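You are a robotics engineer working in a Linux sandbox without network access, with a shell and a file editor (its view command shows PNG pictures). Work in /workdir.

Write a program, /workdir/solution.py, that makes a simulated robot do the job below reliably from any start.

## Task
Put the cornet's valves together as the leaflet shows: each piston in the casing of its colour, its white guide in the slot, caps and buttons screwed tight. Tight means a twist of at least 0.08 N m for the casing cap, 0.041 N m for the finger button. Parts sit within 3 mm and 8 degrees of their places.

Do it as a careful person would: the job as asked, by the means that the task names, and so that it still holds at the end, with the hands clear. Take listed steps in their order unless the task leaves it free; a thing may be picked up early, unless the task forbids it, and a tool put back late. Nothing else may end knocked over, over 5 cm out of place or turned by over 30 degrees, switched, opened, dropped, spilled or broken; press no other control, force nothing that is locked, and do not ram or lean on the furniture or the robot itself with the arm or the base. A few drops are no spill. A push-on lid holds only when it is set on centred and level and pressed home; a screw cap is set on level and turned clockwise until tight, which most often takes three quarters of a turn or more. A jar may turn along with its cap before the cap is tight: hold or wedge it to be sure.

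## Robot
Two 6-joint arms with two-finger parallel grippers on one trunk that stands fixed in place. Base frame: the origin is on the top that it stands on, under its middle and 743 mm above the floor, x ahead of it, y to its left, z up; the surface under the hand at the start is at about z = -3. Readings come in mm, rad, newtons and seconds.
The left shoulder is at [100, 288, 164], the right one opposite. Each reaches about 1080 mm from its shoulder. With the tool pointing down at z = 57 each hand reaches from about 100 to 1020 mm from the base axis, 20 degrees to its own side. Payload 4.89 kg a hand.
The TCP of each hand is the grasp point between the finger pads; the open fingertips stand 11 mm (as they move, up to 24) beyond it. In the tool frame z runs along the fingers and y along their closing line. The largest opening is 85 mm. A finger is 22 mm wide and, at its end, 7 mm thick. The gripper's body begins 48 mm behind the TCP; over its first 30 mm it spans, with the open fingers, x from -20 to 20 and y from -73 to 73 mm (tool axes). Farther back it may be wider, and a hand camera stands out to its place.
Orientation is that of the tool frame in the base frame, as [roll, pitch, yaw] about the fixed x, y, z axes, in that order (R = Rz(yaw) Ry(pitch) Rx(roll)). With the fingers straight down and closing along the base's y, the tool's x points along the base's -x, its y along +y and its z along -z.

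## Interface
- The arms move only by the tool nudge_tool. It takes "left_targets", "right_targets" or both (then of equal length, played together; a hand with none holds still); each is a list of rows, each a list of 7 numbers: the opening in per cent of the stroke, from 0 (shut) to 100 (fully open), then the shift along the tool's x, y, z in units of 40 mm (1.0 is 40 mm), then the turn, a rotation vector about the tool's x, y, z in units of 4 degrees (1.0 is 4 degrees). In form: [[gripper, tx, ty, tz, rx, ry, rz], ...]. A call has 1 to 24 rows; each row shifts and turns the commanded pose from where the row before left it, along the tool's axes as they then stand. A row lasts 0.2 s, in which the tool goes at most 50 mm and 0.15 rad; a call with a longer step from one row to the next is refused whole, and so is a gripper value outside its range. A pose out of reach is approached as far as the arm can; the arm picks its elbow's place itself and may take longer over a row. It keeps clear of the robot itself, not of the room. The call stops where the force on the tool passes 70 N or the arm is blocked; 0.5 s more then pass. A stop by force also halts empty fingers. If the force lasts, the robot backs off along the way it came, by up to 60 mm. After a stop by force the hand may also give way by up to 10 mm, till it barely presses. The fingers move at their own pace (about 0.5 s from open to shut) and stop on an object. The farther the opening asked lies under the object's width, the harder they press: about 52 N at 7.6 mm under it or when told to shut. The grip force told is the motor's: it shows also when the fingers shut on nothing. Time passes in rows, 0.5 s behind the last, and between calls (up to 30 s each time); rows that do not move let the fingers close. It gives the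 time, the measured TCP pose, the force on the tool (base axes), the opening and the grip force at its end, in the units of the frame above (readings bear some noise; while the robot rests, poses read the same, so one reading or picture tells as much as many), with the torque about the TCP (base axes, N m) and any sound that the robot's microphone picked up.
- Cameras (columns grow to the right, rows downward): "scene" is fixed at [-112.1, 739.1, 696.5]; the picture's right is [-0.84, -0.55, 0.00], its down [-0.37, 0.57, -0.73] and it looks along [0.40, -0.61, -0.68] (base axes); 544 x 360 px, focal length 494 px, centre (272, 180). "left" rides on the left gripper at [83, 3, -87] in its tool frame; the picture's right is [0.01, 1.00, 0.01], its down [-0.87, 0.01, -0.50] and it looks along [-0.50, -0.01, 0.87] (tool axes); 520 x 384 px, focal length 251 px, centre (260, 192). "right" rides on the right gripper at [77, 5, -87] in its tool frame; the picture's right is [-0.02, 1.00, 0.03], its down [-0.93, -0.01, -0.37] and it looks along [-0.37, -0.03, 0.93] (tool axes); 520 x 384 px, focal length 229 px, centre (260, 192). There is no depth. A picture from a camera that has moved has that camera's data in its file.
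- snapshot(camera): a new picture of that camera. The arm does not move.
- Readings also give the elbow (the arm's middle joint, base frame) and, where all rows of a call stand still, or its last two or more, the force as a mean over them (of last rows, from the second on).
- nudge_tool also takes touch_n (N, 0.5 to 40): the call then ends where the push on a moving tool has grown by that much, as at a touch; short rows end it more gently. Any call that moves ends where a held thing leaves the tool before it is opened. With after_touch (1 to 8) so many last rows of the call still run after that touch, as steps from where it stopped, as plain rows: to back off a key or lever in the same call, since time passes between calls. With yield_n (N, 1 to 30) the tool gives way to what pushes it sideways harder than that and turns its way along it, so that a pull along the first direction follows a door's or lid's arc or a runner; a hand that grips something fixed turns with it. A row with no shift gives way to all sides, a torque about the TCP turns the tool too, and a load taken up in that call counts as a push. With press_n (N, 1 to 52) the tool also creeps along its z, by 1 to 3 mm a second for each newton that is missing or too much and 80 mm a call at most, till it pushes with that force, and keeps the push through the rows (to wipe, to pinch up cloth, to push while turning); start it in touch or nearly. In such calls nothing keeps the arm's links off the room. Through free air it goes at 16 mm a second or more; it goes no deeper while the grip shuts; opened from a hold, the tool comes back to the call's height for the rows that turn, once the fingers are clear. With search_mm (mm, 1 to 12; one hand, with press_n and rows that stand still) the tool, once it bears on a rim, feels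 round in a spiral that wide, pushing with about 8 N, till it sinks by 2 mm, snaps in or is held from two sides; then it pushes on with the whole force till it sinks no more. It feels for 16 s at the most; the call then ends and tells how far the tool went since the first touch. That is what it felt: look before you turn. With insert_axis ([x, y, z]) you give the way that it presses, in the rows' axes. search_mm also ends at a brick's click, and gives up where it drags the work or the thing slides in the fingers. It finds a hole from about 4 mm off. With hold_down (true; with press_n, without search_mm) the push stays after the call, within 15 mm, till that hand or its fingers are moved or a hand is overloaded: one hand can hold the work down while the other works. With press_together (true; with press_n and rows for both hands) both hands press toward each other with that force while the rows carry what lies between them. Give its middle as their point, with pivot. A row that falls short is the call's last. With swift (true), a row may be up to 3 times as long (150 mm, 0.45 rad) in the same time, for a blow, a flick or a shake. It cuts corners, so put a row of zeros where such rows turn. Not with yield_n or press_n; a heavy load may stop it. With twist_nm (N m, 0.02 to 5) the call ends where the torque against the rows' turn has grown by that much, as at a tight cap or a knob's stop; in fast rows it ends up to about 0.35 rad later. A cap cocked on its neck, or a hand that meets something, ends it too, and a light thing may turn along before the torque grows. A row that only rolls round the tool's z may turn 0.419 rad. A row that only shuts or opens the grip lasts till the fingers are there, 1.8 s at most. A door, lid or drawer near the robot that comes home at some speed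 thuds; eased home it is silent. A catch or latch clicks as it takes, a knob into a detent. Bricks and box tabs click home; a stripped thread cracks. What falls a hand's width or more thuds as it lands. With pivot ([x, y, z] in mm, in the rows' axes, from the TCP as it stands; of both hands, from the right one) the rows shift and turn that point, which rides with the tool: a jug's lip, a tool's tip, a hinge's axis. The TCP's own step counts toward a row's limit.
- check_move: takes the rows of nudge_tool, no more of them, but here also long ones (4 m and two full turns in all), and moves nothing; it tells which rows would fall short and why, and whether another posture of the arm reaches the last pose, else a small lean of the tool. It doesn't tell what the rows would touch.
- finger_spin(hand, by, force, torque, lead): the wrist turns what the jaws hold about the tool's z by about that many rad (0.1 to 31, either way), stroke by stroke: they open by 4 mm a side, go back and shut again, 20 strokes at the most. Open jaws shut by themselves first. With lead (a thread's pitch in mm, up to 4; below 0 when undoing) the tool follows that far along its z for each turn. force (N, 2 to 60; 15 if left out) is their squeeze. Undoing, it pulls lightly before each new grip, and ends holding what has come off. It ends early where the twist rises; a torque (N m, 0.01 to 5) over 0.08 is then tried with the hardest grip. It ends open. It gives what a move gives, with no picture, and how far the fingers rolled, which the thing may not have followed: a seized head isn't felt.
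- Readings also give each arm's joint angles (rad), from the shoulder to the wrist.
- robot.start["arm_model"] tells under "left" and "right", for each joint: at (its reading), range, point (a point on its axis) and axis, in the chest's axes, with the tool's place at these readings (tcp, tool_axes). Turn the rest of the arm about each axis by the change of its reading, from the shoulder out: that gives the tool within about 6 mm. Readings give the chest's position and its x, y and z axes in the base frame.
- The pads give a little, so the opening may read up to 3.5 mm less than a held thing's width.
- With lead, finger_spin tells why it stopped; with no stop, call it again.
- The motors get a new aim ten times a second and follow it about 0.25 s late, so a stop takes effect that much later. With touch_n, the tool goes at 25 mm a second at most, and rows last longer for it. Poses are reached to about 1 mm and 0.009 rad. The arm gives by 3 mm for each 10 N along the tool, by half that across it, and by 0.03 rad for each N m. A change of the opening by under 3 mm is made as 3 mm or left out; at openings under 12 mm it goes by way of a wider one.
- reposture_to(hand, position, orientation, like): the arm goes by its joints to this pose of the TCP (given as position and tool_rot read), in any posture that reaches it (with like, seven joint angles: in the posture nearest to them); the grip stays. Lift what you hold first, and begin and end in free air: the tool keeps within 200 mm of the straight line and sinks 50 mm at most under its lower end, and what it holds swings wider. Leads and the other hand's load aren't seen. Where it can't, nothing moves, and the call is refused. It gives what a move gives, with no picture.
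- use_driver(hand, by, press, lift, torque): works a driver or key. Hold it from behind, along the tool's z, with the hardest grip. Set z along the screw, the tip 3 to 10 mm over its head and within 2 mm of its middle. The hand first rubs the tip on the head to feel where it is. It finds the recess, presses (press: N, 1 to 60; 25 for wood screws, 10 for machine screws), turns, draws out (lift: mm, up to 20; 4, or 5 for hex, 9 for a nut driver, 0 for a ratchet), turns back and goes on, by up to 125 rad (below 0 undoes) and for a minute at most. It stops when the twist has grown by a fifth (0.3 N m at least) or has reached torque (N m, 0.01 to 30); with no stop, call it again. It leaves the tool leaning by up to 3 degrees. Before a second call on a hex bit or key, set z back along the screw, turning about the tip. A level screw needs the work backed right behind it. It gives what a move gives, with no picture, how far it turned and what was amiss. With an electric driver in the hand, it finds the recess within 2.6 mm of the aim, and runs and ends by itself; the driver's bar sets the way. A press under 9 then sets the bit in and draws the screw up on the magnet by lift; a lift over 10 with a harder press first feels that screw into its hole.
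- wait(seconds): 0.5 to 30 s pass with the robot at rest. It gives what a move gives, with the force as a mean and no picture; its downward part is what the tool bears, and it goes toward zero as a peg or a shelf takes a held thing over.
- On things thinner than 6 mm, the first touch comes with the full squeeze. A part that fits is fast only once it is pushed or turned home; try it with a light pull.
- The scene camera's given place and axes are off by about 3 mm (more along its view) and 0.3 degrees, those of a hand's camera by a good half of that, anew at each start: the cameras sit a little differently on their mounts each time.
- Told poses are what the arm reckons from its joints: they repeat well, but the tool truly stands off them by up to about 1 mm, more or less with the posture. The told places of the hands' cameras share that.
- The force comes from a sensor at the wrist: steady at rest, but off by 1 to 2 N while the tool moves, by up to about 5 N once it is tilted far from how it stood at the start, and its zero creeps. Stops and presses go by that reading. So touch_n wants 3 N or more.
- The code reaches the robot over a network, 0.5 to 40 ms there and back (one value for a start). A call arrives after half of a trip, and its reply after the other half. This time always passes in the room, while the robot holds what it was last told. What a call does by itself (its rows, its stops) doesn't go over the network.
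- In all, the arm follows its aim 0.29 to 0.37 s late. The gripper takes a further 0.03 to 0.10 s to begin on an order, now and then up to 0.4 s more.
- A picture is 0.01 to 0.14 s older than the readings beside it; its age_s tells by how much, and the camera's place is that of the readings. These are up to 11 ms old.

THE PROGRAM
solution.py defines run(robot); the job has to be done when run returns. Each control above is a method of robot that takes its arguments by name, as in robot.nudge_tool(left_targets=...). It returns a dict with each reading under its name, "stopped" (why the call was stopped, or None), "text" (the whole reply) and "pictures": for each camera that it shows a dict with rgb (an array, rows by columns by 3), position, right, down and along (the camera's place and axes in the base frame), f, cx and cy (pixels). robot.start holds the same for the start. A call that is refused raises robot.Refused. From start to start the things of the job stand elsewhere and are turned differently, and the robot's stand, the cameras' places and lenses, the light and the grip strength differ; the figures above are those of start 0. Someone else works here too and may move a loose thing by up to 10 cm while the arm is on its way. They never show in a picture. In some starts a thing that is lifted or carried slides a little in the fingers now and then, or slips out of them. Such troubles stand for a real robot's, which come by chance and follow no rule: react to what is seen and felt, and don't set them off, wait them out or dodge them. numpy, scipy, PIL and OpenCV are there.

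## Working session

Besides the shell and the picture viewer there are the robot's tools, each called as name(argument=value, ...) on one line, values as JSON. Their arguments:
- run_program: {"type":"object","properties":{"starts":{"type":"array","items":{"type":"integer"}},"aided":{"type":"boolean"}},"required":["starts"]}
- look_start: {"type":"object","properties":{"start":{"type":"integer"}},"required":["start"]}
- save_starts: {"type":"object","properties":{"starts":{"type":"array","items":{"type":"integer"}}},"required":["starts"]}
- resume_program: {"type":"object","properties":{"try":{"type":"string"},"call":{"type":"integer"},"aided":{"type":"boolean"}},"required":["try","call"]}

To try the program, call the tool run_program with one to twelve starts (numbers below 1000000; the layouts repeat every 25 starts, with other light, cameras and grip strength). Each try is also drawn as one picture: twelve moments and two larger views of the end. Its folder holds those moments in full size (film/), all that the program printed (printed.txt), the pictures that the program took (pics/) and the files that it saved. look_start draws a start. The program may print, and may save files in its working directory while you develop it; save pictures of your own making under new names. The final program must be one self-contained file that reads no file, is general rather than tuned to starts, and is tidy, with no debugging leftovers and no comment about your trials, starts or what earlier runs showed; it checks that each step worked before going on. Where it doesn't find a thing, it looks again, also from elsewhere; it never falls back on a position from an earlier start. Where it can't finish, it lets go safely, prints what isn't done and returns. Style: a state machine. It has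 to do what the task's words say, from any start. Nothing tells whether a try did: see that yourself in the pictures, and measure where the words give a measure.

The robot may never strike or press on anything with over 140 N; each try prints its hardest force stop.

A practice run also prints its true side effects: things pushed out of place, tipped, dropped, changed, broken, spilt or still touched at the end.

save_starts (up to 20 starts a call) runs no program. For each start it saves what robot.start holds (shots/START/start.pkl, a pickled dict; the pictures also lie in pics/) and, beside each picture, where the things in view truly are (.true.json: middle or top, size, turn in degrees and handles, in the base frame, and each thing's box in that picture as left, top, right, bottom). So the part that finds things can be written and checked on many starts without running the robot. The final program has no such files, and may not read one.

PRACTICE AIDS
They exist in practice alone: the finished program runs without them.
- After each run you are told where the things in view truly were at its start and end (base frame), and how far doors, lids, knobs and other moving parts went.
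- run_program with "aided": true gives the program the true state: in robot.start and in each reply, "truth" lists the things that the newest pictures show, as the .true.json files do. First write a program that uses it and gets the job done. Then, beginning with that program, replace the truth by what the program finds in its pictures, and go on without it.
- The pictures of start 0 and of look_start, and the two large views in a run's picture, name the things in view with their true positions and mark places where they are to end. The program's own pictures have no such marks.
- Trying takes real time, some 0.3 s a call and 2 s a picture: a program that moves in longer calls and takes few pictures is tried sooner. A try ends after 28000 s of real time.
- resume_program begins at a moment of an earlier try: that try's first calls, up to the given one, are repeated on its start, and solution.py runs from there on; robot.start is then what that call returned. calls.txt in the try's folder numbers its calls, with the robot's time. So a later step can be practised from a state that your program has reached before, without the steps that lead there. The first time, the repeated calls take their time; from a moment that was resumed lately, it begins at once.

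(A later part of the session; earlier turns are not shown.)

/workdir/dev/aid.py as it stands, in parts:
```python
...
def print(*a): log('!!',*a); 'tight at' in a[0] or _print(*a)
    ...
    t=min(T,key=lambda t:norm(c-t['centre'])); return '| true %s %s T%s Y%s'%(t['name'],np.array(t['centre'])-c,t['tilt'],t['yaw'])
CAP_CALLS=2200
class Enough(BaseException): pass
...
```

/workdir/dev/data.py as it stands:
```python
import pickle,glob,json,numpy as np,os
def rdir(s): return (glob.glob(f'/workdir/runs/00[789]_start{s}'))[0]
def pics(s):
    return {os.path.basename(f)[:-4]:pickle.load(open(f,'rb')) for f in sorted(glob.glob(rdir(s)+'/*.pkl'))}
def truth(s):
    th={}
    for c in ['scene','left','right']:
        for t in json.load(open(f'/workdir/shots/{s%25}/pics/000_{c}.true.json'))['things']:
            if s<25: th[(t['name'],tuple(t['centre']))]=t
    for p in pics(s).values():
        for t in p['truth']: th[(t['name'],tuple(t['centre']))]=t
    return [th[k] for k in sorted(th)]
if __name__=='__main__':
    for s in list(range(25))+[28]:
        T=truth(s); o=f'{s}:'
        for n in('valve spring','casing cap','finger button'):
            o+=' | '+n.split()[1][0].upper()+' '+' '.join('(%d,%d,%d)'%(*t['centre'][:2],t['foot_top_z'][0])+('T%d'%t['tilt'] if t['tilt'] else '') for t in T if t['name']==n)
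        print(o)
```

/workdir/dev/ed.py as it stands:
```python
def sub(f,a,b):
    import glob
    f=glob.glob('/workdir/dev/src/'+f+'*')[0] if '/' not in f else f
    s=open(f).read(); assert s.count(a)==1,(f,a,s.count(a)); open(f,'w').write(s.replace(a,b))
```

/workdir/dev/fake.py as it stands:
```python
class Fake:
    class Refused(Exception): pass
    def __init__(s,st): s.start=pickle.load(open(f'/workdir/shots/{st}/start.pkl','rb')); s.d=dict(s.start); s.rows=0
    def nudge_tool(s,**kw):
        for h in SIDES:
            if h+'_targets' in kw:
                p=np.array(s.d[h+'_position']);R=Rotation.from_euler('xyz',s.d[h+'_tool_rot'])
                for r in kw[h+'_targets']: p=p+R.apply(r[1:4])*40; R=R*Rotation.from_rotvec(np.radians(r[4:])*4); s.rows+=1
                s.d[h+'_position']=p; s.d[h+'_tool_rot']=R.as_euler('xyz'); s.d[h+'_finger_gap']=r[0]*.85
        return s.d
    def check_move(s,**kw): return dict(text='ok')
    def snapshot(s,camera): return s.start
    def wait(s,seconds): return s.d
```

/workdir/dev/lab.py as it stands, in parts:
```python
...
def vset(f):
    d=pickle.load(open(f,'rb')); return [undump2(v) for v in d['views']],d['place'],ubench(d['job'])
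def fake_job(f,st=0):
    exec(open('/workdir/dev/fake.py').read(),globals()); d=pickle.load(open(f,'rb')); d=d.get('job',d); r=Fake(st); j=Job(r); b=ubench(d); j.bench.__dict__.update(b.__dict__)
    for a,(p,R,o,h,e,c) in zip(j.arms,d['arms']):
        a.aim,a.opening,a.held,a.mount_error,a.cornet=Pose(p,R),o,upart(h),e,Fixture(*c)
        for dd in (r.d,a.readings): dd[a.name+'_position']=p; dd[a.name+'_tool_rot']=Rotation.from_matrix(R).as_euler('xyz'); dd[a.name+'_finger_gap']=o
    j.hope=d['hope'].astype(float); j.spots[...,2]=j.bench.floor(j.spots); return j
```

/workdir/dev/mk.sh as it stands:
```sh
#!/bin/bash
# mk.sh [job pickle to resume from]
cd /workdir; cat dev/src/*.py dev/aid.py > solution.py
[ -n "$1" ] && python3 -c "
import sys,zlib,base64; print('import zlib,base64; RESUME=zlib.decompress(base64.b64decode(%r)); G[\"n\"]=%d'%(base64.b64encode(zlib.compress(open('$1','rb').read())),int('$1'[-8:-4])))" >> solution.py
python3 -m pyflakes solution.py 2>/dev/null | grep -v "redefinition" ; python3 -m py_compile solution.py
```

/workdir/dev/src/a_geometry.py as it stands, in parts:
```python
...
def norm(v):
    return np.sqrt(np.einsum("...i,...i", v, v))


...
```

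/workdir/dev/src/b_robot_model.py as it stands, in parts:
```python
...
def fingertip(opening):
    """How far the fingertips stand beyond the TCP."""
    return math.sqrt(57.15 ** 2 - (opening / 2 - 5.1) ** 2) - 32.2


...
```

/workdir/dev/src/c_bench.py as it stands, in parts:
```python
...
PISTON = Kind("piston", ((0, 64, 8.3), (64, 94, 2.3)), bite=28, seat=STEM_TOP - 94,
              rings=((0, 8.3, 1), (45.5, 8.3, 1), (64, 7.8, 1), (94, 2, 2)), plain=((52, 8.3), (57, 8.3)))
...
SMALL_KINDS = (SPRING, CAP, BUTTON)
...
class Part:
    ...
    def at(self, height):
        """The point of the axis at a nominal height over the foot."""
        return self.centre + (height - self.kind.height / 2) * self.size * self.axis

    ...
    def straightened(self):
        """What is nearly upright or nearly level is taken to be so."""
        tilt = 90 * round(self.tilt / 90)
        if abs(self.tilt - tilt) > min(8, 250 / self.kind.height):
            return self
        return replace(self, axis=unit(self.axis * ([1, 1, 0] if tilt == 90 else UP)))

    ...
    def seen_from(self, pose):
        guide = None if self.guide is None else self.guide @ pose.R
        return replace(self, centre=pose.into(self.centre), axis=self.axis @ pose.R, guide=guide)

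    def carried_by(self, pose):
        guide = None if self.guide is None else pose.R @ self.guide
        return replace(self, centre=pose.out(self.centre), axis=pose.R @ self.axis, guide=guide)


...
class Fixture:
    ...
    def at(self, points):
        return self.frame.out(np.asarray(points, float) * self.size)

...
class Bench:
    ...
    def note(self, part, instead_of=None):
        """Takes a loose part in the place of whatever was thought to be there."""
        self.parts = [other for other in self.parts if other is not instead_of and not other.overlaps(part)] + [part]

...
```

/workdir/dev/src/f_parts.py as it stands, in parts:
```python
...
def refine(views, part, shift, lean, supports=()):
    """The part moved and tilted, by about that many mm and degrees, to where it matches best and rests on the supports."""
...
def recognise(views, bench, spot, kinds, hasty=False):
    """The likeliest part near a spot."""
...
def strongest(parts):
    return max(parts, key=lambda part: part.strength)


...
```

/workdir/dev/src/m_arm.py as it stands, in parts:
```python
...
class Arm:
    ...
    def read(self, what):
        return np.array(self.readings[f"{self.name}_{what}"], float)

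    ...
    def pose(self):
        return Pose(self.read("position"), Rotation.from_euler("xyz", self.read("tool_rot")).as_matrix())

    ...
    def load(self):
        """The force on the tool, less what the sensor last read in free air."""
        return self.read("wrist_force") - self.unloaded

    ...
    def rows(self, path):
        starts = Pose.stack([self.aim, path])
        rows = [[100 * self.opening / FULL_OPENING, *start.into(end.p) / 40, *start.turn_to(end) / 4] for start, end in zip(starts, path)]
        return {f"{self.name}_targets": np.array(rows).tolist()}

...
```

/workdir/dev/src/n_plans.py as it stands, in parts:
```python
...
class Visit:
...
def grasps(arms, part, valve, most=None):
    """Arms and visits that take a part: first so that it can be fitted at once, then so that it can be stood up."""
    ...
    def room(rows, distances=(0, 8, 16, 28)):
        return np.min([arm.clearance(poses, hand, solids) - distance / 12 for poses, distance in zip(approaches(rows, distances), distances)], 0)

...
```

```bash
cd /workdir; cat > dev/t_x.py <<'E'
import pickle,glob
for d in sorted(glob.glob('runs/04[1-3]_*')):
    last=None
    for f in sorted(glob.glob(d+'/views*.pkl')):
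        for v in pickle.load(open(f,'rb'))['views']:
            for t in v['truth'] or []:
                if t['name']=='leaflet':
                    c=(t['centre'],t['yaw'])
                    if last and c!=last: print(f,last,c)
                    last=c
E
python3 dev/t_x.py; awk '$1>=353 && $1<=420' runs/043_start65/log.txt | cut -c1-200
```

```text
runs/042_start54/views0397.pkl ([531.0, 34.0, 131.0], -88.0) ([532.0, 33.0, 131.0], -88.0)
runs/043_start65/views0480.pkl ([579.0, -29.0, 123.0], -88.0) ([583.0, -30.0, 123.0], -89.0)
353   views left 4 [303.5 270.9  58.2] | true blue piston [ -1.5  -1.9 -13.2] T0 Y-65.0
353   piston piston[302.6 269.8  45.1] T0 s39 blue g-154 | true blue piston [-0.6 -0.8 -0.1] T0 Y-65.0
353 PICK left t616 cpu73 mem465
359   close True 3.80 4.29 71.7 [ 0.6 -1.   1.1]
360 CARRY left t639 cpu73 mem465
364   hand piston[-0.3 -0.  42.7] T180 s39 blue g-26 -> [-1.1  0.   3.2] -1.98 miss [0.2 0.  0.2] | true blue piston [-1.3  0.4  3. ] T0 Y-89.0
364 !! Setback: the piston has slid in the fingers.
364 RECOVER left t644 cpu73 mem467
364 CARRY left t644 cpu73 mem467
368   hand piston[-1.4  0.  45.9] T178 s39 blue g-26 -> [0. 0. 0.] 0.00 miss [-0.2  0.  -0. ] | true blue piston [-1.   0.2  2.3] T2 Y-89.0
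368 INSERT left t647 cpu73 mem467
374   sinks False to -10.00 at -0.0* [0. 0.] 0.00 [-0.8  0.3  0. ]
377   sinks False to -10.00 at 0.1* [-1.1  0.4] 0.00 [-0.4 -0.2  0.3]
380   sinks False to -10.00 at 0.2* [-0.9 -0.7] 0.00 [-0.6  0.2  0.1]
383   sinks False to -10.00 at -0.0* [ 0.2 -1.2] 0.00 [-0.7  0.   0.2]
386     press -10.00 20.00 -> -12.3 0.00 [ 2.8 -1.1 11.9]
386   sinks True to -10.00 at -12.3 [ 1.1 -0.4] 0.00 [ 2.8 -1.1 11.9]
387     slide -17.7 0.00 [-0.9 -1.1 13.1] [ 2.1 -0.9  0. ]
388     slide -48.2 0.00 [-4.7  1.2 13.9] [ 1.2 -0.6  0. ]
389     press -66.50 23.90 -> -57.4* 0.00 [-0.3  0.1  1.6]
390     slide -23.5 3.00 [-2.9  1.4 -6.9] [ 0.6 -0.3  0. ]
391     slide -48.4 6.00 [-4.7  5.4 13.6] [-0.3  0.7  0. ]
392     press -66.50 23.60 -> -66.1* 6.00 [-1.4  0.4 -5. ]
392 RELEASE left t691 cpu73 mem467
394 CHECK left t695 cpu73 mem467
398    proud 0.75 True [ 0.6 -0.7  1. ] 0.00
399 CHOOSE piston green piston[400.   80.   34.6] T0 s30
399 EXAMINE left t703 cpu74 mem467
417   views left 4 [400.   80.   48.5] | true green piston [ 60.   51.  -51.5] T90 Y159.0
417 CHOOSE piston green piston[459.7 131.8  -1.7] T90 s16
417 SEARCH left t728 cpu88 mem467
```

```bash
cd /workdir/dev && PYTHONPATH=. python3 - <<'E'
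from ed import sub
sub('n_','''                if hold.kind is PISTON:     # it comes out of a hole
''','''                if hold.kind is PISTON and hold.carried_by(pose).tilt < 20:     # it comes out of a hole
''')
sub('n_','''        return np.minimum(room(rows), 2.5) + 10 * (stands - 2) + 0.1 * np.minimum(rows[:, 4], 10 - np.abs(rows[:, 3])).clip(-9, 3)
''','''        depth = np.minimum(rows[:, 4], 10 - np.abs(rows[:, 3])).clip(-9, 3)
        return np.minimum(room(rows), depth - 0.5) + 10 * (stands - 2) + 0.1 * depth
''')
sub('z_','''            if len(views) > 1 and guess.kind is PISTON:
                part = refine(views, guess, (2, 2, 1), 2 * bool(guess.tilt))
            elif len(views) > 1:
                part = recognise(views, bench, guess.centre, SMALL_KINDS)
''','''            if len(views) > 1:
                part = locate(views, bench, guess)
''')
sub('f_','''def fit_rack(''','''def locate(views, bench, guess):
    """What close views show at the place of a guess."""
    if guess.kind is not PISTON:
        return recognise(views, bench, guess.centre, SMALL_KINDS)
    if not guess.tilt:
        return refine(views, guess, (2, 2, 1), 0)
    return strongest([refine(views, guess, (2, 2, 1), 2), recognise(views, bench, guess.at(57), [PISTON])])


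def fit_rack(''')
E
cd ..; cat > dev/t_x.py <<'E'
exec(open('dev/lab.py').read())
for f in ['runs/044_start65/views%04d.pkl'%n for n in (766,794,847)]+['runs/043_start65/views0453.pkl','runs/043_start67/views0529.pkl']:
    j=fake_job(f); V,place,_=vset(f); g=min(j.bench.parts,key=lambda p:norm(p.centre-place)); t0=time.time(); p=locate(V,j.bench,g).straightened(); print(f,g.centre,p.centre,p.axis,p.strength,p.colour,[t['centre'] for t in V[0].truth if t['name']==p.colour+' piston'],'%.0fs'%(time.time()-t0))
    j.bench.note(p,g); v=[v for v in j.bench.valves if v.colour==p.colour][0]; t0=time.time()
    for a,g in itertools.islice(grasps(j.arms,p,v),3): h=p.seen_from(g.pose); print('   ',a.name,g.push,g.pose.R[2],h.at(80)-[0,0,fingertip(p.width)],h.axis,'%.0fs'%(time.time()-t0))
E
OMP_NUM_THREADS=1 python3 dev/t_x.py
```

```text
runs/044_start65/views0766.pkl [461.92 129.95  -2.44] [463.24 130.32  -1.  ] [-0.03  1.   -0.  ] 47.76538969007762 green [[463.0, 130.0, -1.0]] 2s
    left 4.0 [-0.17  0.26 -0.95] [ 0. -0.  0.] [ 0.98 -0.   -0.17] 6s
    right 4.0 [-0.17  0.26 -0.95] [ 0. -0.  0.] [ 0.98 -0.   -0.17] 6s
    left 4.0 [ 0.17 -0.26 -0.95] [-0. -0.  0.] [-0.98  0.   -0.17] 6s
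runs/044_start65/views0794.pkl [463.24 130.32  -1.  ] [465.58 129.37  -1.28] [-0.  1. -0.] 56.90287586219828 green [[466.0, 129.0, -1.0]] 1s
    left 15.0 [-0.04 -0.42 -0.91] [-0.53  0.   -1.  ] [-1.   -0.    0.04] 6s
    left 15.0 [ 0.03  0.43 -0.9 ] [-6.15 -0.   -1.24] [ 1.   -0.    0.04] 6s
    left 15.0 [-0.03 -0.43 -0.9 ] [10.9   0.   -1.33] [-1.   -0.    0.04] 6s
runs/044_start65/views0847.pkl [451.17 129.28  -1.53] [459.96 129.03  -2.09] [0.03 1.   0.  ] 50.28249125136783 green [[460.0, 129.0, -1.0]] 1s
    left 4.0 [ 0.84 -0.26 -0.48] [-9.   0.  -1.6] [-0.5   0.   -0.87] 5s
    left 4.0 [ 0.84 -0.26 -0.48] [-9.   0.  -1.6] [-0.5   0.   -0.87] 5s
    left 4.0 [ 0.84 -0.26 -0.48] [-9.   0.  -1.6] [-0.5   0.   -0.87] 5s
runs/043_start65/views0453.pkl [460.15 132.74  -0.87] [459.82 131.68  -2.4 ] [0.35 0.94 0.  ] 48.52138885235958 green [[460.0, 131.0, -3.0]] 1s
runs/043_start67/views0529.pkl [ 365.55 -132.81    9.79] [ 365.56 -132.99    9.38] [ 0.02 -1.   -0.  ] 72.45098037813845 red [[365.0, -133.0, 8.0]] 1s
    left 4.0 [-0.17 -0.26 -0.95] [ 0.  -0.  -1.6] [-0.98  0.    0.17] 9s
    right 4.0 [-0.17 -0.26 -0.95] [ 0.  -0.  -1.6] [-0.98  0.    0.17] 9s
    left 4.0 [-0.    0.5  -0.87] [-2. -0. -0.] [ 1.  0. -0.] 9s
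```

```bash
cd /workdir; dev/mk.sh runs/044_start65/job0829.pkl; sed -i 's/^CAP_CALLS=2200/CAP_CALLS=1150/' solution.py; sed -n 827,831p runs/044_start65/calls.txt | cut -c1-150
```

```text
827 1584.8 s nudge_tool
828 1587.6 s nudge_tool
829 1591.5 s nudge_tool
830 1593.5 s nudge_tool
831 1593.6 s check_move
```

resume_program(try="044_start65", call=829, aided=true)

```text
start 65: the program ran to its end; ended at 2262 s after 321 calls; force stops 0; side effects: none; picture: runs/045_start65/film.png
truly, at the start (base frame, mm): valve spring middle [361.0, 33.0, 7.0], turned -90.0 degrees; red piston middle [201.0, 260.0, 45.0], turned -50.0 degrees; valve spring middle [404.0, 340.0, 7.0], turned 118.0 degrees; green piston middle [251.0, 265.0, 45.0], turned -135.0 degrees; blue piston middle [303.0, 269.0, 45.0], turned -65.0 degrees; casing cap middle [439.0, -74.0, -5.0], turned -117.0 degrees; finger button middle [353.0, -271.0, 5.0], turned 16.0 degrees; casing cap middle [144.0, -121.0, -5.0], turned -89.0 degrees; finger button middle [172.0, -286.0, -3.0], turned -9.0 degrees; casing cap middle [387.0, -173.0, -5.0], turned 172.0 degrees; leaflet middle [579.0, -29.0, 123.0], turned -88.0 degrees
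truly, at the end (base frame, mm): red piston middle [236.0, -19.0, 95.0], turned -86.0 degrees; green piston middle [238.0, -43.0, 95.0], turned -87.0 degrees; blue piston middle [240.0, -68.0, 96.0], turned -85.0 degrees; casing cap middle [237.0, -18.0, 114.0], turned 59.0 degrees; finger button middle [353.0, -271.0, 5.0], turned 16.0 degrees; casing cap middle [144.0, -121.0, -5.0], turned -89.0 degrees; finger button middle [172.0, -286.0, -3.0], turned -9.0 degrees; casing cap middle [241.0, -68.0, 114.0], turned 108.0 degrees; finger button middle [144.0, -149.0, -3.0], turned 159.0 degrees
CALL CAP
```

```bash
cd /workdir; cut -c1-190 runs/045_start65/log.txt | head -90
```

```text
829 CHOOSE piston green piston[451.2 129.3  -1.5] T90 s9
829 SEARCH right t1592 cpu1 mem106
847   views left 4 [515.  112.    0.7] | true green piston [-55.   17.   -1.7] T90 Y-1.0
847 CHOOSE piston green piston[326.9 258.8   6.8] T91 s3
847 SEARCH right t1610 cpu21 mem266
866   views left 4 [521.   43.    0.7] | true green piston [-61.   86.   -1.7] T90 Y-1.0
866 CHOOSE piston green piston[460.1 129.3  -1.1] T90 s53
866 EXAMINE left t1661 cpu41 mem283
884   views left 4 [460.4 143.2  -1.1] | true green piston [ -0.4 -14.2   0.1] T90 Y-1.0
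884   rec piston[460.1 128.8  -2.1] T89 s56 | true green piston [-0.1  0.2  1.1] T90 Y-1.0
884 PICK left t1708 cpu47 mem371
889   close True 3.80 4.25 73.0 [-2.1  0.9  1. ]
890 CARRY left t1732 cpu52 mem371
890 SET_DOWN left t1732 cpu52 mem371
894   hand piston[ 6.7  0.  49.6] T150 s56 -> [0. 0. 0.] 0.00 miss [0.5 0.2 0. ] | true green piston [ 0.5  0.8 -1.2] T1 Y124.0
897 CHOOSE piston green piston[500.  300.   34.2] T0 s56
897 EXAMINE left t1749 cpu52 mem371
916   views left 4 [500. 300.  48.] | true green piston [  1.   0. -14.] T0 Y124.0
916   piston piston[500.5 299.8  33.9] T0 s70 green g35 | true green piston [0.5 0.2 0.1] T0 Y124.0
916 PICK left t1779 cpu59 mem371
923   close True 3.80 4.25 71.6 [ 0.8 -0.7  0.9]
924 CARRY left t1805 cpu59 mem371
929   hand piston[ 0.1  0.  42.2] T179 s70 green g145 -> [0. 0. 0.] 0.00 miss [-0.2 -0.1 -0.7] | true green piston [-1.1  0.1  0.2] T1 Y-86.0
929 INSERT left t1814 cpu59 mem371
935     press -10.00 20.00 -> -14.3 0.00 [-1.1  1.   7.3]
935   sinks True to -10.00 at -14.3 [0. 0.] 0.00 [-1.1  1.   7.3]
936     slide -18.9 0.00 [-0.9  0.8  7. ] [-0.2  0.2  0. ]
937     slide -50.2 0.00 [ 0.6 -0.2  6.9] [-0.1  0.1  0. ]
938     press -66.50 16.90 -> -66.0* 0.00 [-0.7 -0.3  1.4]
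938 RELEASE left t1836 cpu59 mem371
940 CHECK left t1839 cpu59 mem371
944    proud -0.85 True [0.5 0.5 1.5] 0.00
945 CHOOSE cap red cap[438.9 -74.5  -5.4] T0 s85
945 EXAMINE right t1848 cpu59 mem371
966   views right 4 [438.9 -74.5  -5.4] | true casing cap [0.1 0.5 0.4] T0 Y-117.0
966   rec cap[438.8 -74.5  -5.5] T0 s84 | true casing cap [0.2 0.5 0.5] T0 Y-117.0
966 PICK right t1883 cpu67 mem371
972   close True 23.10 23.30 44.3 [ 0.1 -0.5 -0.2]
973 CARRY right t1904 cpu67 mem371
975 INSERT right t1907 cpu67 mem371
977   sinks True to 13.90 at 13.5 [0. 0.] 0.00 [0.6 0.3 0. ]
979   sinks True to -5.00 at -4.4* [0. 0.] 0.00 [ 0.  -0.2  0.6]
979 TIGHTEN right t1916 cpu67 mem371
979   range 27
1031 !! The red valve's cap is tight at 0.26 N m.
1031   tw 10/-1 0/-0 10/-0 0/-0 0/-0 0/0 0/-1 -10/-1 0/-0 0/-0 0/-0 -100*/-0
1031 RELEASE right t2018 cpu68 mem371
1033 CHECK right t2022 cpu68 mem371
1038    proud -0.75 True [0.1 0.4 1.1] 12.90
1039 CHOOSE cap blue cap[ 387.7 -173.2   -5.6] T1 s75
1039 EXAMINE right t2032 cpu68 mem371
1061   views right 4 [ 387.7 -173.2   -5.6] | true casing cap [-0.7  0.2  0.6] T0 Y172.0
1061   rec cap[ 387.5 -173.4   -5.4] T0 s76 | true casing cap [-0.5  0.4  0.4] T0 Y172.0
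1061 PICK right t2072 cpu74 mem371
1067   close True 23.10 23.30 44.2 [ 0.3 -1.   0.1]
1068 CARRY right t2096 cpu74 mem371
1071 INSERT right t2103 cpu74 mem371
1073   sinks True to 13.90 at 11.5 [0. 0.] 0.00 [-0.1  0.3  0.3]
1075   sinks True to -5.00 at -4.0* [0. 0.] 0.00 [ 0.4 -0.8  0.9]
1075 TIGHTEN right t2112 cpu74 mem371
1075   range 28
1126 !! The blue valve's cap is tight at 0.23 N m.
1126   tw -10/-1 10/-1 0/-0 10/3 0/-0 -10/-3 10/-0 0/-0 -20/0 -10/0 20/2 -90*/-0
1126 RELEASE right t2220 cpu75 mem371
1128 CHECK right t2225 cpu75 mem371
1132    proud -0.75 True [ 0.2 -0.3  1.9] 12.90
1133 CHOOSE cap green cap[ 144.6 -120.4   -5.6] T1 s58
1133 EXAMINE right t2233 cpu75 mem371
1151 !! CALL CAP
```

```bash
cd /workdir; export OMP_NUM_THREADS=1; cat dev/t_rec2.py dev/t_det.py dev/t_rack.py dev/t_b.py; (timeout 560 python3 dev/t_rec2.py '04[23]_*' | tail -30)
```

```text
exec(open('dev/lab.py').read()); import re
cases=[]
for d in sorted(sum((glob.glob('runs/'+p) for p in sys.argv[1:]),[])):
    for l in open(d+'/log.txt'):
        m=re.match(r'(\d+)\s+rec (\w+)\[(.*?)\] T(\d+) s(-?\d+) \| true (\w+) (\w+) \[(.*?)\] T(\d+)',l)
        if m and norm(np.array(m[8].split(),float))<6: cases.append((d,int(m[1]),m[7],np.array(m[3].split(),float)+np.array(m[8].split(),float),int(m[9]),int(m[5])))
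def one(c):
    V,place,b=vset('%s/views%04d.pkl'%c[:2])
    if len(V)<2: return
    p=recognise(V,b,place,SMALL_KINDS); View.edges.cache_clear(); dt=abs(p.tilt-c[4]); dt=min(dt,abs(180-dt)) if c[2]=='spring' else dt
    if p.kind.name!=c[2] or dt>6 or norm(p.centre-c[3])>2.2 or p.strength<14: print(c[0][5:],c[1],c[2],'T',c[4],'->',p.kind.name,int(p.tilt),'s%d/%d'%(p.strength,c[5]),p.centre-c[3])
    return c[4],dt
R=[r for r in pmap(one,cases) if r]; print(len(R),sorted(collections.Counter(r[0] for r in R).items()),np.mean([r[1] for r in R]))
exec(open('dev/lab.py').read())
def one(d):
    j=fake_job(sorted(glob.glob(d+'/job*.pkl'))[0]); V=[undump2(x) for x in pickle.load(open(d+'/overview.pkl','rb')).values()]; t0=time.process_time()
    j.bench.parts=[p for p in j.bench.parts if p.kind is PISTON]; j.take_stock(V,0.2); R=j.bench.parts[3:]
    T=list({tuple(t['centre']):t for v in V for t in v.truth if t['name'].split()[-1] in('spring','cap','button')}.values()); o=''
    for i,p in enumerate(R):
        t=[t for t in T if norm((p.centre-t['centre'])[:2])<12]
        if t: o+=' [%s%s>%s%s/%d]'%(t[0]['name'].split()[1][0],t[0]['tilt'] or '',p.kind.name[0],int(p.straightened().tilt) or '',p.strength); T.remove(t[0])
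        elif i<15: o+=' %s%d/%d'%(p.kind.name[0],p.tilt,p.strength)
    print(d[5:],o,'n',len(R),'MISSED' if T else '',[(t['name'],t['centre']) for t in T],'%.1f'%(time.process_time()-t0)); View.edges.cache_clear()
pmap(one,[os.path.dirname(f) for f in sorted(glob.glob('runs/035*/overview.pkl'))]+['runs/032_start%d'%s for s in(27,29,39,45)]+glob.glob('runs/029_*'))
exec(open('dev/lab.py').read())
def one(d):
    J=sorted(glob.glob(d+'/job*.pkl'))
    if not J or not os.path.exists(d+'/overview.pkl'): return
    b=ubench(pickle.load(open(J[0],'rb'))); O=[undump2(x) for x in pickle.load(open(d+'/overview.pkl','rb')).values()]
    T={t['name']:np.array(t['centre']) for v in O for t in v.truth or [] if 'piston' in t['name']}
    e=np.mean(list(T.values()),0)-b.racked_pistons()[1].centre; ok=fit_rack(O,b); e2=np.mean(list(T.values()),0)-b.racked_pistons()[1].centre
    View.edges.cache_clear()
    return '%s %.1f->%.1f %s'%(d[5:].replace('start',''),norm(e[:2]),norm(e2[:2]),'' if ok else 'NOT')
print('; '.join(x for x in pmap(one,sorted(glob.glob('runs/03[5-9]_*')+glob.glob('runs/04[1-9]_*'))) if x))
exec(open('dev/lab.py').read())
def one(f):
    D=pickle.load(open(f,'rb')); err={h:np.zeros(6) for h in 'lr'}
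    O={h:[undump(D[h+str(i)],err[h]) for i in range(10) if h+str(i) in D] for h in 'lr'}; V=O['l']+O['r']; b=Bench()
    L=find_leaflet(V,b.level)
    for h in 'lr': L=L and calibrate_camera(O[h],L)
    if not L: print(f,'NO LEAFLET'); return
    b.leaflet=L; maps=[wood_map(v,b) for v in V]; spots=grid(*(np.arange(low, high, 3) for low, high in zip(*BENCH_AREA)), b.level + 8); w=mean_over(V,maps,spots)
    o=' | '.join(' '.join('%d'%r[0] for r in wooden_rectangles(spots,w>t)) for t in(.5,.6,.7,.8,.85))
    ok=find_boards(V,b); print(f[5:].split('/')[0],len(V),o,ok,ok and (b.cornet.frame.into(b.rack.origin)[:2].round().tolist(),round(float(wrap(b.rack.yaw-b.cornet.yaw)),1)))
fs={f.split('_start')[1].split('/')[0]:f for f in sorted(glob.glob('runs/*/overview.pkl'))}
pmap(one,list(fs.values()))
043_start96 848 button T 90 -> button 89 s11/11 [-0.58  0.34 -0.77]
192 [(0, 170), (23, 1), (25, 1), (27, 1), (90, 14), (180, 5)] 0.8269548945506294
```

```bash
cd /workdir; export OMP_NUM_THREADS=1; timeout 280 python3 dev/t_rack.py | tr ';' '\n' | awk '{split($2,a,"->"); if (a[2]>2.5 || $3=="NOT") print}' ; echo rack done; timeout 290 python3 dev/t_det.py | grep MISSED | sed 's/ .*MISSED/ MISSED/' 
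```

```text
rack done
```

```bash
cd /workdir; export OMP_NUM_THREADS=1; timeout 570 python3 dev/t_b.py > /tmp/tb.txt; wc -l /tmp/tb.txt; grep -v True /tmp/tb.txt; awk '{print $NF}' /tmp/tb.txt | tr -d ')' | sort -n | sed -n '1p;$p'; dev/mk.sh; cp -r dev/src dev/src_046
```

```text
52 /tmp/tb.txt
-0.4
0.5
```

run_program(starts=[65,67,77,81,63,72,75,76,78], aided=true)

```text
start 65: the program ran to its end; ended at 3705 s after 1751 calls; force stops 0; side effects: none; picture: runs/046_start65/film.png
truly, at the start (base frame, mm): valve spring middle [361.0, 33.0, 7.0], turned -90.0 degrees; red piston middle [201.0, 260.0, 45.0], turned -50.0 degrees; valve spring middle [404.0, 340.0, 7.0], turned 118.0 degrees; green piston middle [251.0, 265.0, 45.0], turned -135.0 degrees; blue piston middle [303.0, 269.0, 45.0], turned -65.0 degrees; casing cap middle [439.0, -74.0, -5.0], turned -117.0 degrees; finger button middle [353.0, -271.0, 5.0], turned 16.0 degrees; casing cap middle [144.0, -121.0, -5.0], turned -89.0 degrees; finger button middle [172.0, -286.0, -3.0], turned -9.0 degrees; casing cap middle [387.0, -173.0, -5.0], turned 172.0 degrees; leaflet middle [579.0, -29.0, 123.0], turned -88.0 degrees
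truly, at the end (base frame, mm): casing cap middle [239.0, -43.0, 114.0], turned 59.0 degrees; finger button middle [241.0, -68.0, 141.0], turned 142.0 degrees; casing cap middle [241.0, -68.0, 114.0], turned 57.0 degrees; finger button middle [237.0, -19.0, 140.0], turned 10.0 degrees; casing cap middle [237.0, -18.0, 114.0], turned -72.0 degrees; finger button middle [239.0, -43.0, 140.0], turned 73.0 degrees
Setback: no hand gets at the button.
Setback: no hand gets at the button.
Setback: no hand gets at the button.
The valves are put together.

start 67: the program ran to its end; ended at 2739 s after 1388 calls; force stops 0; side effects: none; picture: runs/046_start67/film.png
truly, at the start (base frame, mm): valve spring middle [166.0, 236.0, 27.0], turned -179.0 degrees; red piston middle [194.0, 277.0, 62.0], turned -48.0 degrees; valve spring middle [351.0, -114.0, 19.0], turned -75.0 degrees; green piston middle [310.0, 292.0, 62.0], turned -133.0 degrees; valve spring middle [258.0, 399.0, 19.0], turned -80.0 degrees; blue piston middle [253.0, 284.0, 62.0], turned -63.0 degrees; casing cap middle [384.0, -310.0, 13.0], turned -129.0 degrees; finger button middle [127.0, -98.0, 7.0], turned -111.0 degrees; casing cap middle [77.0, -234.0, 5.0], turned 59.0 degrees; finger button middle [196.0, 57.0, 20.0], turned 146.0 degrees; casing cap middle [149.0, -79.0, 5.0], turned 41.0 degrees; finger button middle [393.0, -366.0, 15.0], turned 34.0 degrees; leaflet middle [565.0, 48.0, 132.0], turned -73.0 degrees
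truly, at the end (base frame, mm): casing cap middle [251.0, -56.0, 142.0], turned 142.0 degrees; finger button middle [245.0, 1.0, 172.0], turned 167.0 degrees; casing cap middle [248.0, -28.0, 142.0], turned -61.0 degrees; finger button middle [248.0, -28.0, 172.0], turned 129.0 degrees; casing cap middle [245.0, 1.0, 142.0], turned -3.0 degrees; finger button middle [251.0, -57.0, 172.0], turned -7.0 degrees
Setback: the left arm was stopped on its way: stopped in row 11 (left hand): the held thing left the tool; the commanded pose is now the measured one.
Setback: the piston is not where it was seen.
Setback: the left arm was stopped on its way: stopped in row 21 (left hand): the held thing left the tool; the commanded pose is now the measured one.
Setback: the right arm was stopped on its way: stopped in row 9 (right hand): the held thing left the tool; the commanded pose is now the measured one.
The valves are put together.

start 77: the program ran to its end; ended at 2196 s after 1089 calls; force stops 0; side effects: none; picture: runs/046_start77/film.png
truly, at the start (base frame, mm): red piston middle [230.0, 252.0, 58.0], turned -50.0 degrees; green piston middle [285.0, 258.0, 58.0], turned -135.0 degrees; blue piston middle [176.0, 248.0, 58.0], turned -65.0 degrees; casing cap middle [88.0, -69.0, 4.0], turned -60.0 degrees; casing cap middle [487.0, -402.0, 4.0], turned 127.0 degrees; casing cap middle [380.0, 53.0, 4.0], turned -71.0 degrees; leaflet middle [529.0, 37.0, 132.0], turned -87.0 degrees; earplug case middle [861.0, 423.0, 9.0], turned 137.0 degrees
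truly, at the end (base frame, mm): casing cap middle [218.0, -84.0, 133.0], turned 124.0 degrees; finger button middle [218.0, -85.0, 161.0], turned 115.0 degrees; casing cap middle [216.0, -58.0, 133.0], turned 65.0 degrees; finger button middle [213.0, -31.0, 162.0], turned -83.0 degrees; casing cap middle [214.0, -31.0, 133.0], turned 82.0 degrees; finger button middle [216.0, -58.0, 161.0], turned 38.0 degrees
The valves are put together.

start 81: the program ran to its end; ended at 2144 s after 1152 calls; force stops 0; side effects: none; picture: runs/046_start81/film.png
truly, at the start (base frame, mm): valve spring middle [331.0, 147.0, 8.0], turned -114.0 degrees; red piston middle [235.0, 356.0, 47.0], turned -60.0 degrees; valve spring middle [372.0, 429.0, 8.0], turned -121.0 degrees; green piston middle [340.0, 348.0, 47.0], turned -145.0 degrees; valve spring middle [392.0, 35.0, 8.0], turned 61.0 degrees; blue piston middle [288.0, 352.0, 47.0], turned -75.0 degrees; casing cap middle [374.0, -93.0, -5.0], turned 56.0 degrees; finger button middle [331.0, -90.0, -3.0], turned -142.0 degrees; casing cap middle [224.0, -189.0, 3.0], turned 58.0 degrees; casing cap middle [305.0, -37.0, -5.0], turned -29.0 degrees; leaflet middle [547.0, -19.0, 123.0], turned -103.0 degrees
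truly, at the end (base frame, mm): casing cap middle [223.0, 76.0, 118.0], turned 24.0 degrees; finger button middle [223.0, 75.0, 145.0], turned -32.0 degrees; casing cap middle [220.0, 50.0, 118.0], turned -125.0 degrees; finger button middle [220.0, 50.0, 145.0], turned 136.0 degrees; casing cap middle [218.0, 24.0, 118.0], turned -105.0 degrees; finger button middle [218.0, 24.0, 145.0], turned 173.0 degrees
The valves are put together.

start 63: the program ran to its end; ended at 2071 s after 1096 calls; force stops 0; side effects: none; picture: runs/046_start63/film.png
truly, at the start (base frame, mm): valve spring middle [115.0, 66.0, 11.0], turned -85.0 degrees; red piston middle [358.0, 342.0, 51.0], turned -58.0 degrees; green piston middle [302.0, 346.0, 51.0], turned -143.0 degrees; blue piston middle [248.0, 348.0, 51.0], turned -73.0 degrees; casing cap middle [198.0, -266.0, 6.0], turned 70.0 degrees; finger button middle [160.0, 57.0, 0.0], turned 101.0 degrees; casing cap middle [386.0, -180.0, -2.0], turned -9.0 degrees; finger button middle [163.0, -40.0, 0.0], turned -14.0 degrees; casing cap middle [103.0, -113.0, -2.0], turned 104.0 degrees; finger button middle [137.0, -266.0, 0.0], turned 58.0 degrees; leaflet middle [560.0, 144.0, 125.0], turned -88.0 degrees
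truly, at the end (base frame, mm): casing cap middle [247.0, 40.0, 126.0], turned -32.0 degrees; finger button middle [249.0, 66.0, 154.0], turned -51.0 degrees; casing cap middle [249.0, 67.0, 126.0], turned 30.0 degrees; finger button middle [246.0, 13.0, 154.0], turned 2.0 degrees; casing cap middle [246.0, 13.0, 126.0], turned 63.0 degrees; finger button middle [247.0, 40.0, 154.0], turned -48.0 degrees
Setback: the left arm was stopped on its way: stopped in row 8 (left hand): the held thing left the tool; the commanded pose is now the measured one.
The valves are put together.

start 72: the program ran to its end; ended at 3404 s after 2200 calls; force stops 0; side effects: cornet cap2 is still touched; picture: runs/046_start72/film.png
truly, at the start (base frame, mm): red piston middle [248.0, 275.0, 58.0], turned -58.0 degrees; green piston middle [304.0, 273.0, 58.0], turned -143.0 degrees; blue piston middle [193.0, 278.0, 58.0], turned -73.0 degrees; casing cap middle [319.0, -267.0, 8.0], turned -168.0 degrees; casing cap middle [304.0, 10.0, 3.0], turned 54.0 degrees; leaflet middle [479.0, 23.0, 131.0], turned -100.0 degrees
truly, at the end (base frame, mm): casing cap middle [192.0, -58.0, 133.0], turned -7.0 degrees; casing cap middle [193.0, -31.0, 133.0], turned 135.0 degrees; finger button middle [100.0, -202.0, 5.0], turned -154.0 degrees; casing cap middle [194.0, -4.0, 133.0], turned -148.0 degrees; leaflet middle [479.0, 23.0, 131.0], turned -100.0 degrees
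Setback: the left arm was stopped on its way: stopped in row 7 (left hand): the held thing left the tool; the commanded pose is now the measured one.
CALL CAP

start 75: the program ran to its end; ended at 2011 s after 1001 calls; force stops 0; side effects: none; picture: runs/046_start75/film.png
truly, at the start (base frame, mm): valve spring middle [365.0, 354.0, 25.0], turned 161.0 degrees; red piston middle [270.0, 401.0, 61.0], turned -62.0 degrees; valve spring middle [381.0, 183.0, 17.0], turned -51.0 degrees; green piston middle [330.0, 396.0, 61.0], turned -147.0 degrees; valve spring middle [288.0, 321.0, 25.0], turned -89.0 degrees; blue piston middle [211.0, 408.0, 61.0], turned -77.0 degrees; casing cap middle [299.0, 188.0, 3.0], turned 28.0 degrees; finger button middle [345.0, -57.0, 5.0], turned 66.0 degrees; casing cap middle [345.0, 101.0, 3.0], turned -167.0 degrees; finger button middle [90.0, -99.0, 5.0], turned 62.0 degrees; casing cap middle [91.0, 96.0, 3.0], turned -67.0 degrees; finger button middle [168.0, -165.0, 13.0], turned 169.0 degrees; leaflet middle [510.0, 26.0, 130.0], turned -101.0 degrees
truly, at the end (base frame, mm): red piston middle [197.0, 128.0, 119.0], turned -102.0 degrees; casing cap middle [195.0, 99.0, 142.0], turned 0.0 degrees; finger button middle [191.0, 70.0, 172.0], turned -53.0 degrees; casing cap middle [198.0, 128.0, 142.0], turned 31.0 degrees; finger button middle [195.0, 98.0, 172.0], turned 62.0 degrees; casing cap middle [192.0, 70.0, 142.0], turned 100.0 degrees; finger button middle [198.0, 127.0, 172.0], turned 1.0 degrees
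Setback: the cap is not where it was seen.
The valves are put together.

start 76: the program ran to its end; ended at 1905 s after 965 calls; force stops 0; side effects: none; picture: runs/046_start76/film.png
truly, at the start (base frame, mm): valve spring middle [171.0, 16.0, 13.0], turned -179.0 degrees; red piston middle [319.0, 298.0, 57.0], turned -59.0 degrees; valve spring middle [347.0, -32.0, 13.0], turned -81.0 degrees; green piston middle [260.0, 303.0, 57.0], turned -144.0 degrees; valve spring middle [141.0, -39.0, 13.0], turned -102.0 degrees; blue piston middle [379.0, 293.0, 57.0], turned -74.0 degrees; casing cap middle [195.0, -252.0, 7.0], turned -129.0 degrees; finger button middle [255.0, -251.0, 10.0], turned 33.0 degrees; casing cap middle [269.0, -392.0, -1.0], turned 178.0 degrees; finger button middle [245.0, -301.0, 10.0], turned -29.0 degrees; casing cap middle [150.0, -127.0, -1.0], turned 86.0 degrees; finger button middle [421.0, -281.0, 2.0], turned 77.0 degrees; leaflet middle [542.0, 27.0, 127.0], turned -99.0 degrees
truly, at the end (base frame, mm): casing cap middle [255.0, -7.0, 138.0], turned 121.0 degrees; finger button middle [255.0, -8.0, 168.0], turned -100.0 degrees; casing cap middle [253.0, -36.0, 138.0], turned 98.0 degrees; finger button middle [253.0, -37.0, 168.0], turned 154.0 degrees; casing cap middle [257.0, 21.0, 138.0], turned 96.0 degrees; finger button middle [257.0, 21.0, 168.0], turned 82.0 degrees
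The valves are put together.

start 78: the program ran to its end; ended at 2620 s after 1327 calls; force stops 0; side effects: none; picture: runs/046_start78/film.png
truly, at the start (base frame, mm): red piston middle [259.0, 393.0, 59.0], turned -60.0 degrees; green piston middle [200.0, 399.0, 59.0], turned -145.0 degrees; valve spring middle [167.0, 496.0, 15.0], turned 20.0 degrees; blue piston middle [318.0, 389.0, 59.0], turned -75.0 degrees; casing cap middle [196.0, -193.0, 10.0], turned -98.0 degrees; casing cap middle [60.0, -246.0, 2.0], turned 66.0 degrees; leaflet middle [437.0, -8.0, 129.0], turned -91.0 degrees; earplug case middle [832.0, 476.0, 6.0], turned -142.0 degrees; pick tin middle [848.0, 584.0, 6.0], turned -110.0 degrees
truly, at the end (base frame, mm): casing cap middle [194.0, 88.0, 138.0], turned -47.0 degrees; finger button middle [196.0, 117.0, 167.0], turned 20.0 degrees; casing cap middle [196.0, 117.0, 138.0], turned -20.0 degrees; finger button middle [194.0, 88.0, 167.0], turned 80.0 degrees; casing cap middle [192.0, 60.0, 138.0], turned 136.0 degrees; finger button middle [192.0, 60.0, 167.0], turned 109.0 degrees
Setback: the piston has slid in the fingers.
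Setback: the piston has left the fingers.
The valves are put together.
```

```bash
cd /workdir; grep -v "^[0-9]*   views\|tw \|sinks\|slide\|press\|proud\|range\|RELEASE\|CHECK\|CARRY\|INSERT\|TIGHTEN" runs/046_start72/log.txt | cut -c1-150 | sed 's/ t[0-9]* cpu.*//' | awk '/SEARCH/{printf "S%s ",$1; next} /CHOOSE/{c=$0; next} /EXAMINE/{print ""; print c; next} {print}' | grep -v '^$' | head -150
```

```text
0 SURVEY right
84 SIGHT_VALVES right
106   rims [192.6 -30.4 133.1] -2.95 1.006 0.56
130   rims [192.6 -30.5 133.9] -3.06 1.005 0.55
130 [(27.0, 'red'), (-27.0, 'blue'), (0.0, 'green')] level -0.73 
   cap[303.7   9.8   3.4] T0 s76; cap[ 318.9 -267.4    8.2] T23 s52; button[ 360.2 -279.2    5.4] T0 s48; spring[323.9 364.9  16.5] T2 s43; cap[ 188.9
130 CHOOSE spring red spring[323.9 364.9  16.5] T2 s43
149   rec spring[323.9 364.9  16.2] T0 s50 | true valve spring [ 0.1  0.1 -0.2] T0 Y-133.0
149 PICK left
154   close True 14.00 14.88 17.3 [-0.3 -0.1  0.1]
155 STOP stopped in row 7 (left hand): the held thing left the tool; the commanded pose is now the measured one
155 !! Setback: the left arm was stopped on its way: stopped in row 7 (left hand): the held thing left the tool; the commanded pose is now the measure
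155 RECOVER left
155 CHOOSE spring red spring[329.4  96.4  17.9] T1 s43
172   rec spring[329.6  96.9  16.1] T0 s48 | true valve spring [ 0.4 -0.9 -0.1] T0 Y119.0
172 PICK left
177   close True 14.00 14.88 18.7 [ 0.2 -0.2  0.5]
184   close False 10.50 14.88 0.0 [ 0.3 -0.2  0.7]
185 CHOOSE spring blue spring[271.8 139.8  16.2] T0 s41
203   rec spring[271.6 139.9  16.3] T0 s41 | true valve spring [ 0.4 -0.9 -0.3] T0 Y-49.0
203 PICK left
208   close True 14.80 14.88 19.9 [ 0.2 -0.4  0. ]
215   close False 10.50 14.88 0.0 [-0.3 -0.4 -0.1]
S216 
236 CHOOSE spring green spring[302.7 378.9   5. ] T90 s49
255   rec spring[303.  378.8   5. ] T89 s48 | true valve spring [ 0.   0.2 -0. ] T90 Y-128.0
255 PICK left
263   close True 14.00 14.88 17.7 [ 0.4 -0.3  0.1]
264 SET_DOWN right
269 CHOOSE spring green spring[320.   80.    6.7] T90 s48
288   rec spring[319.3  79.1   4.7] T89 s45 | true valve spring [ 0.7 -0.1  0.3] T90 Y165.0
288 PICK left
295   close True 14.00 14.88 18.0 [ 1.1  0.4 -2. ]
303   close False 10.50 14.88 0.1 [1.8 1.3 0.4]
304 CHOOSE piston red piston[193.8 278.1  58. ] T0 s999
328   piston piston[193.5 278.   57.7] T0 s55 blue g-165 | true blue piston [-0.5  0.   0.3] T0 Y-73.0
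328 PICK left
331 DISAGREE left hand would fall short: row 16 (row 16: the arm would meet the robot's body; short by 23.0 mm and 0.0 rad; no clear posture reaches t
332 DISAGREE left hand would fall short: row 16 (row 16: the arm would meet the robot's body; short by 23.0 mm and 0.0 rad; no clear posture reaches t
333 DISAGREE left hand would fall short: row 18 (row 18: the arm would meet the robot's body; short by 23.0 mm and 0.0 rad; no clear posture reaches t
334 DISAGREE left hand would fall short: row 18 (row 18: the arm would meet the robot's body; short by 23.0 mm and 0.0 rad; no clear posture reaches t
335 DISAGREE left hand would fall short: row 17 (row 17: the arm would meet the robot's body; short by 23.0 mm and 0.0 rad; no clear posture reaches t
341   close True 4.50 4.64 37.4 [0.3 0.2 1. ]
346   hand piston[ 0.1  0.  44.8] T180 s55 blue g-150 -> [0. 0. 0.] 0.00 miss [-0.1  0.1 -0.1] | true blue piston [-1.  -0.4 -0. ] T0 Y-90.0
369 CHOOSE piston red piston[249.2 275.3  58. ] T0 s999
387   piston piston[248.6 275.   58.2] T0 s45 red g-150 | true red piston [-0.6  0.  -0.2] T0 Y-58.0
387 PICK left
394   close True 4.50 4.64 37.2 [0.2 0.5 1.2]
399   hand piston[ 0.1  0.  45. ] T179 s45 red g-30 -> [0. 0. 0.] 0.00 miss [ 0.1  0.1 -0.8] | true red piston [-0.9 -0.6  0.1] T0 Y-91.0
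416 CHOOSE piston green piston[304.6 272.5  58. ] T0 s999
438   piston piston[304.3 272.2  57.6] T0 s51 green g130 | true green piston [-0.3  0.8  0.4] T0 Y-143.0
438 PICK left
445   close True 4.50 4.64 37.8 [0.1 0.4 1.1]
450   hand piston[-0.2  0.  44.8] T179 s51 green g50 -> [0. 0. 0.] 0.00 miss [ 0.2 -0.2  0. ] | true green piston [-0.9 -0.2 -0.2] T0 Y-96.0
467 CHOOSE cap red cap[303.7   9.8   3.4] T0 s76
486   rec cap[303.4   9.7   2.7] T0 s72 | true casing cap [0.6 0.3 0.3] T0 Y54.0
486 PICK left
491   close True 25.50 25.34 19.8 [ 0.  -0.3  1.1]
663 !! The red valve's cap is tight at 0.19 N m.
671 CHOOSE cap blue cap[ 318.9 -267.4    8.2] T23 s52
691   rec cap[ 318.8 -267.2    7.7] T23 s33 | true casing cap [0.2 0.2 0.3] T25 Y-168.0
691 PICK right
697   close True 24.80 25.34 19.9 [0.3 1.  0.8]
748 !! The blue valve's cap is tight at 0.21 N m.
756 CHOOSE cap green cap[ 188.9 -488.7    3.7] T2 s43
771   rec cap[ 189.2 -489.     3.7] T2 s61 | true casing cap [-0.2 -1.  -0.7] T0 Y-176.0
771 PICK right
779   close True 23.50 25.34 17.3 [0.4 2.3 2.7]
780 SET_DOWN left
787 CHOOSE cap green cap[500.  320.    4.3] T0 s61
807   rec cap[501.4 318.5   2.8] T0 s69 | true casing cap [0.6 0.5 0.2] T0 Y143.0
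807 PICK left
813   close True 25.20 25.34 19.7 [0.4 0.9 1.2]
2201 !! CALL CAP
```

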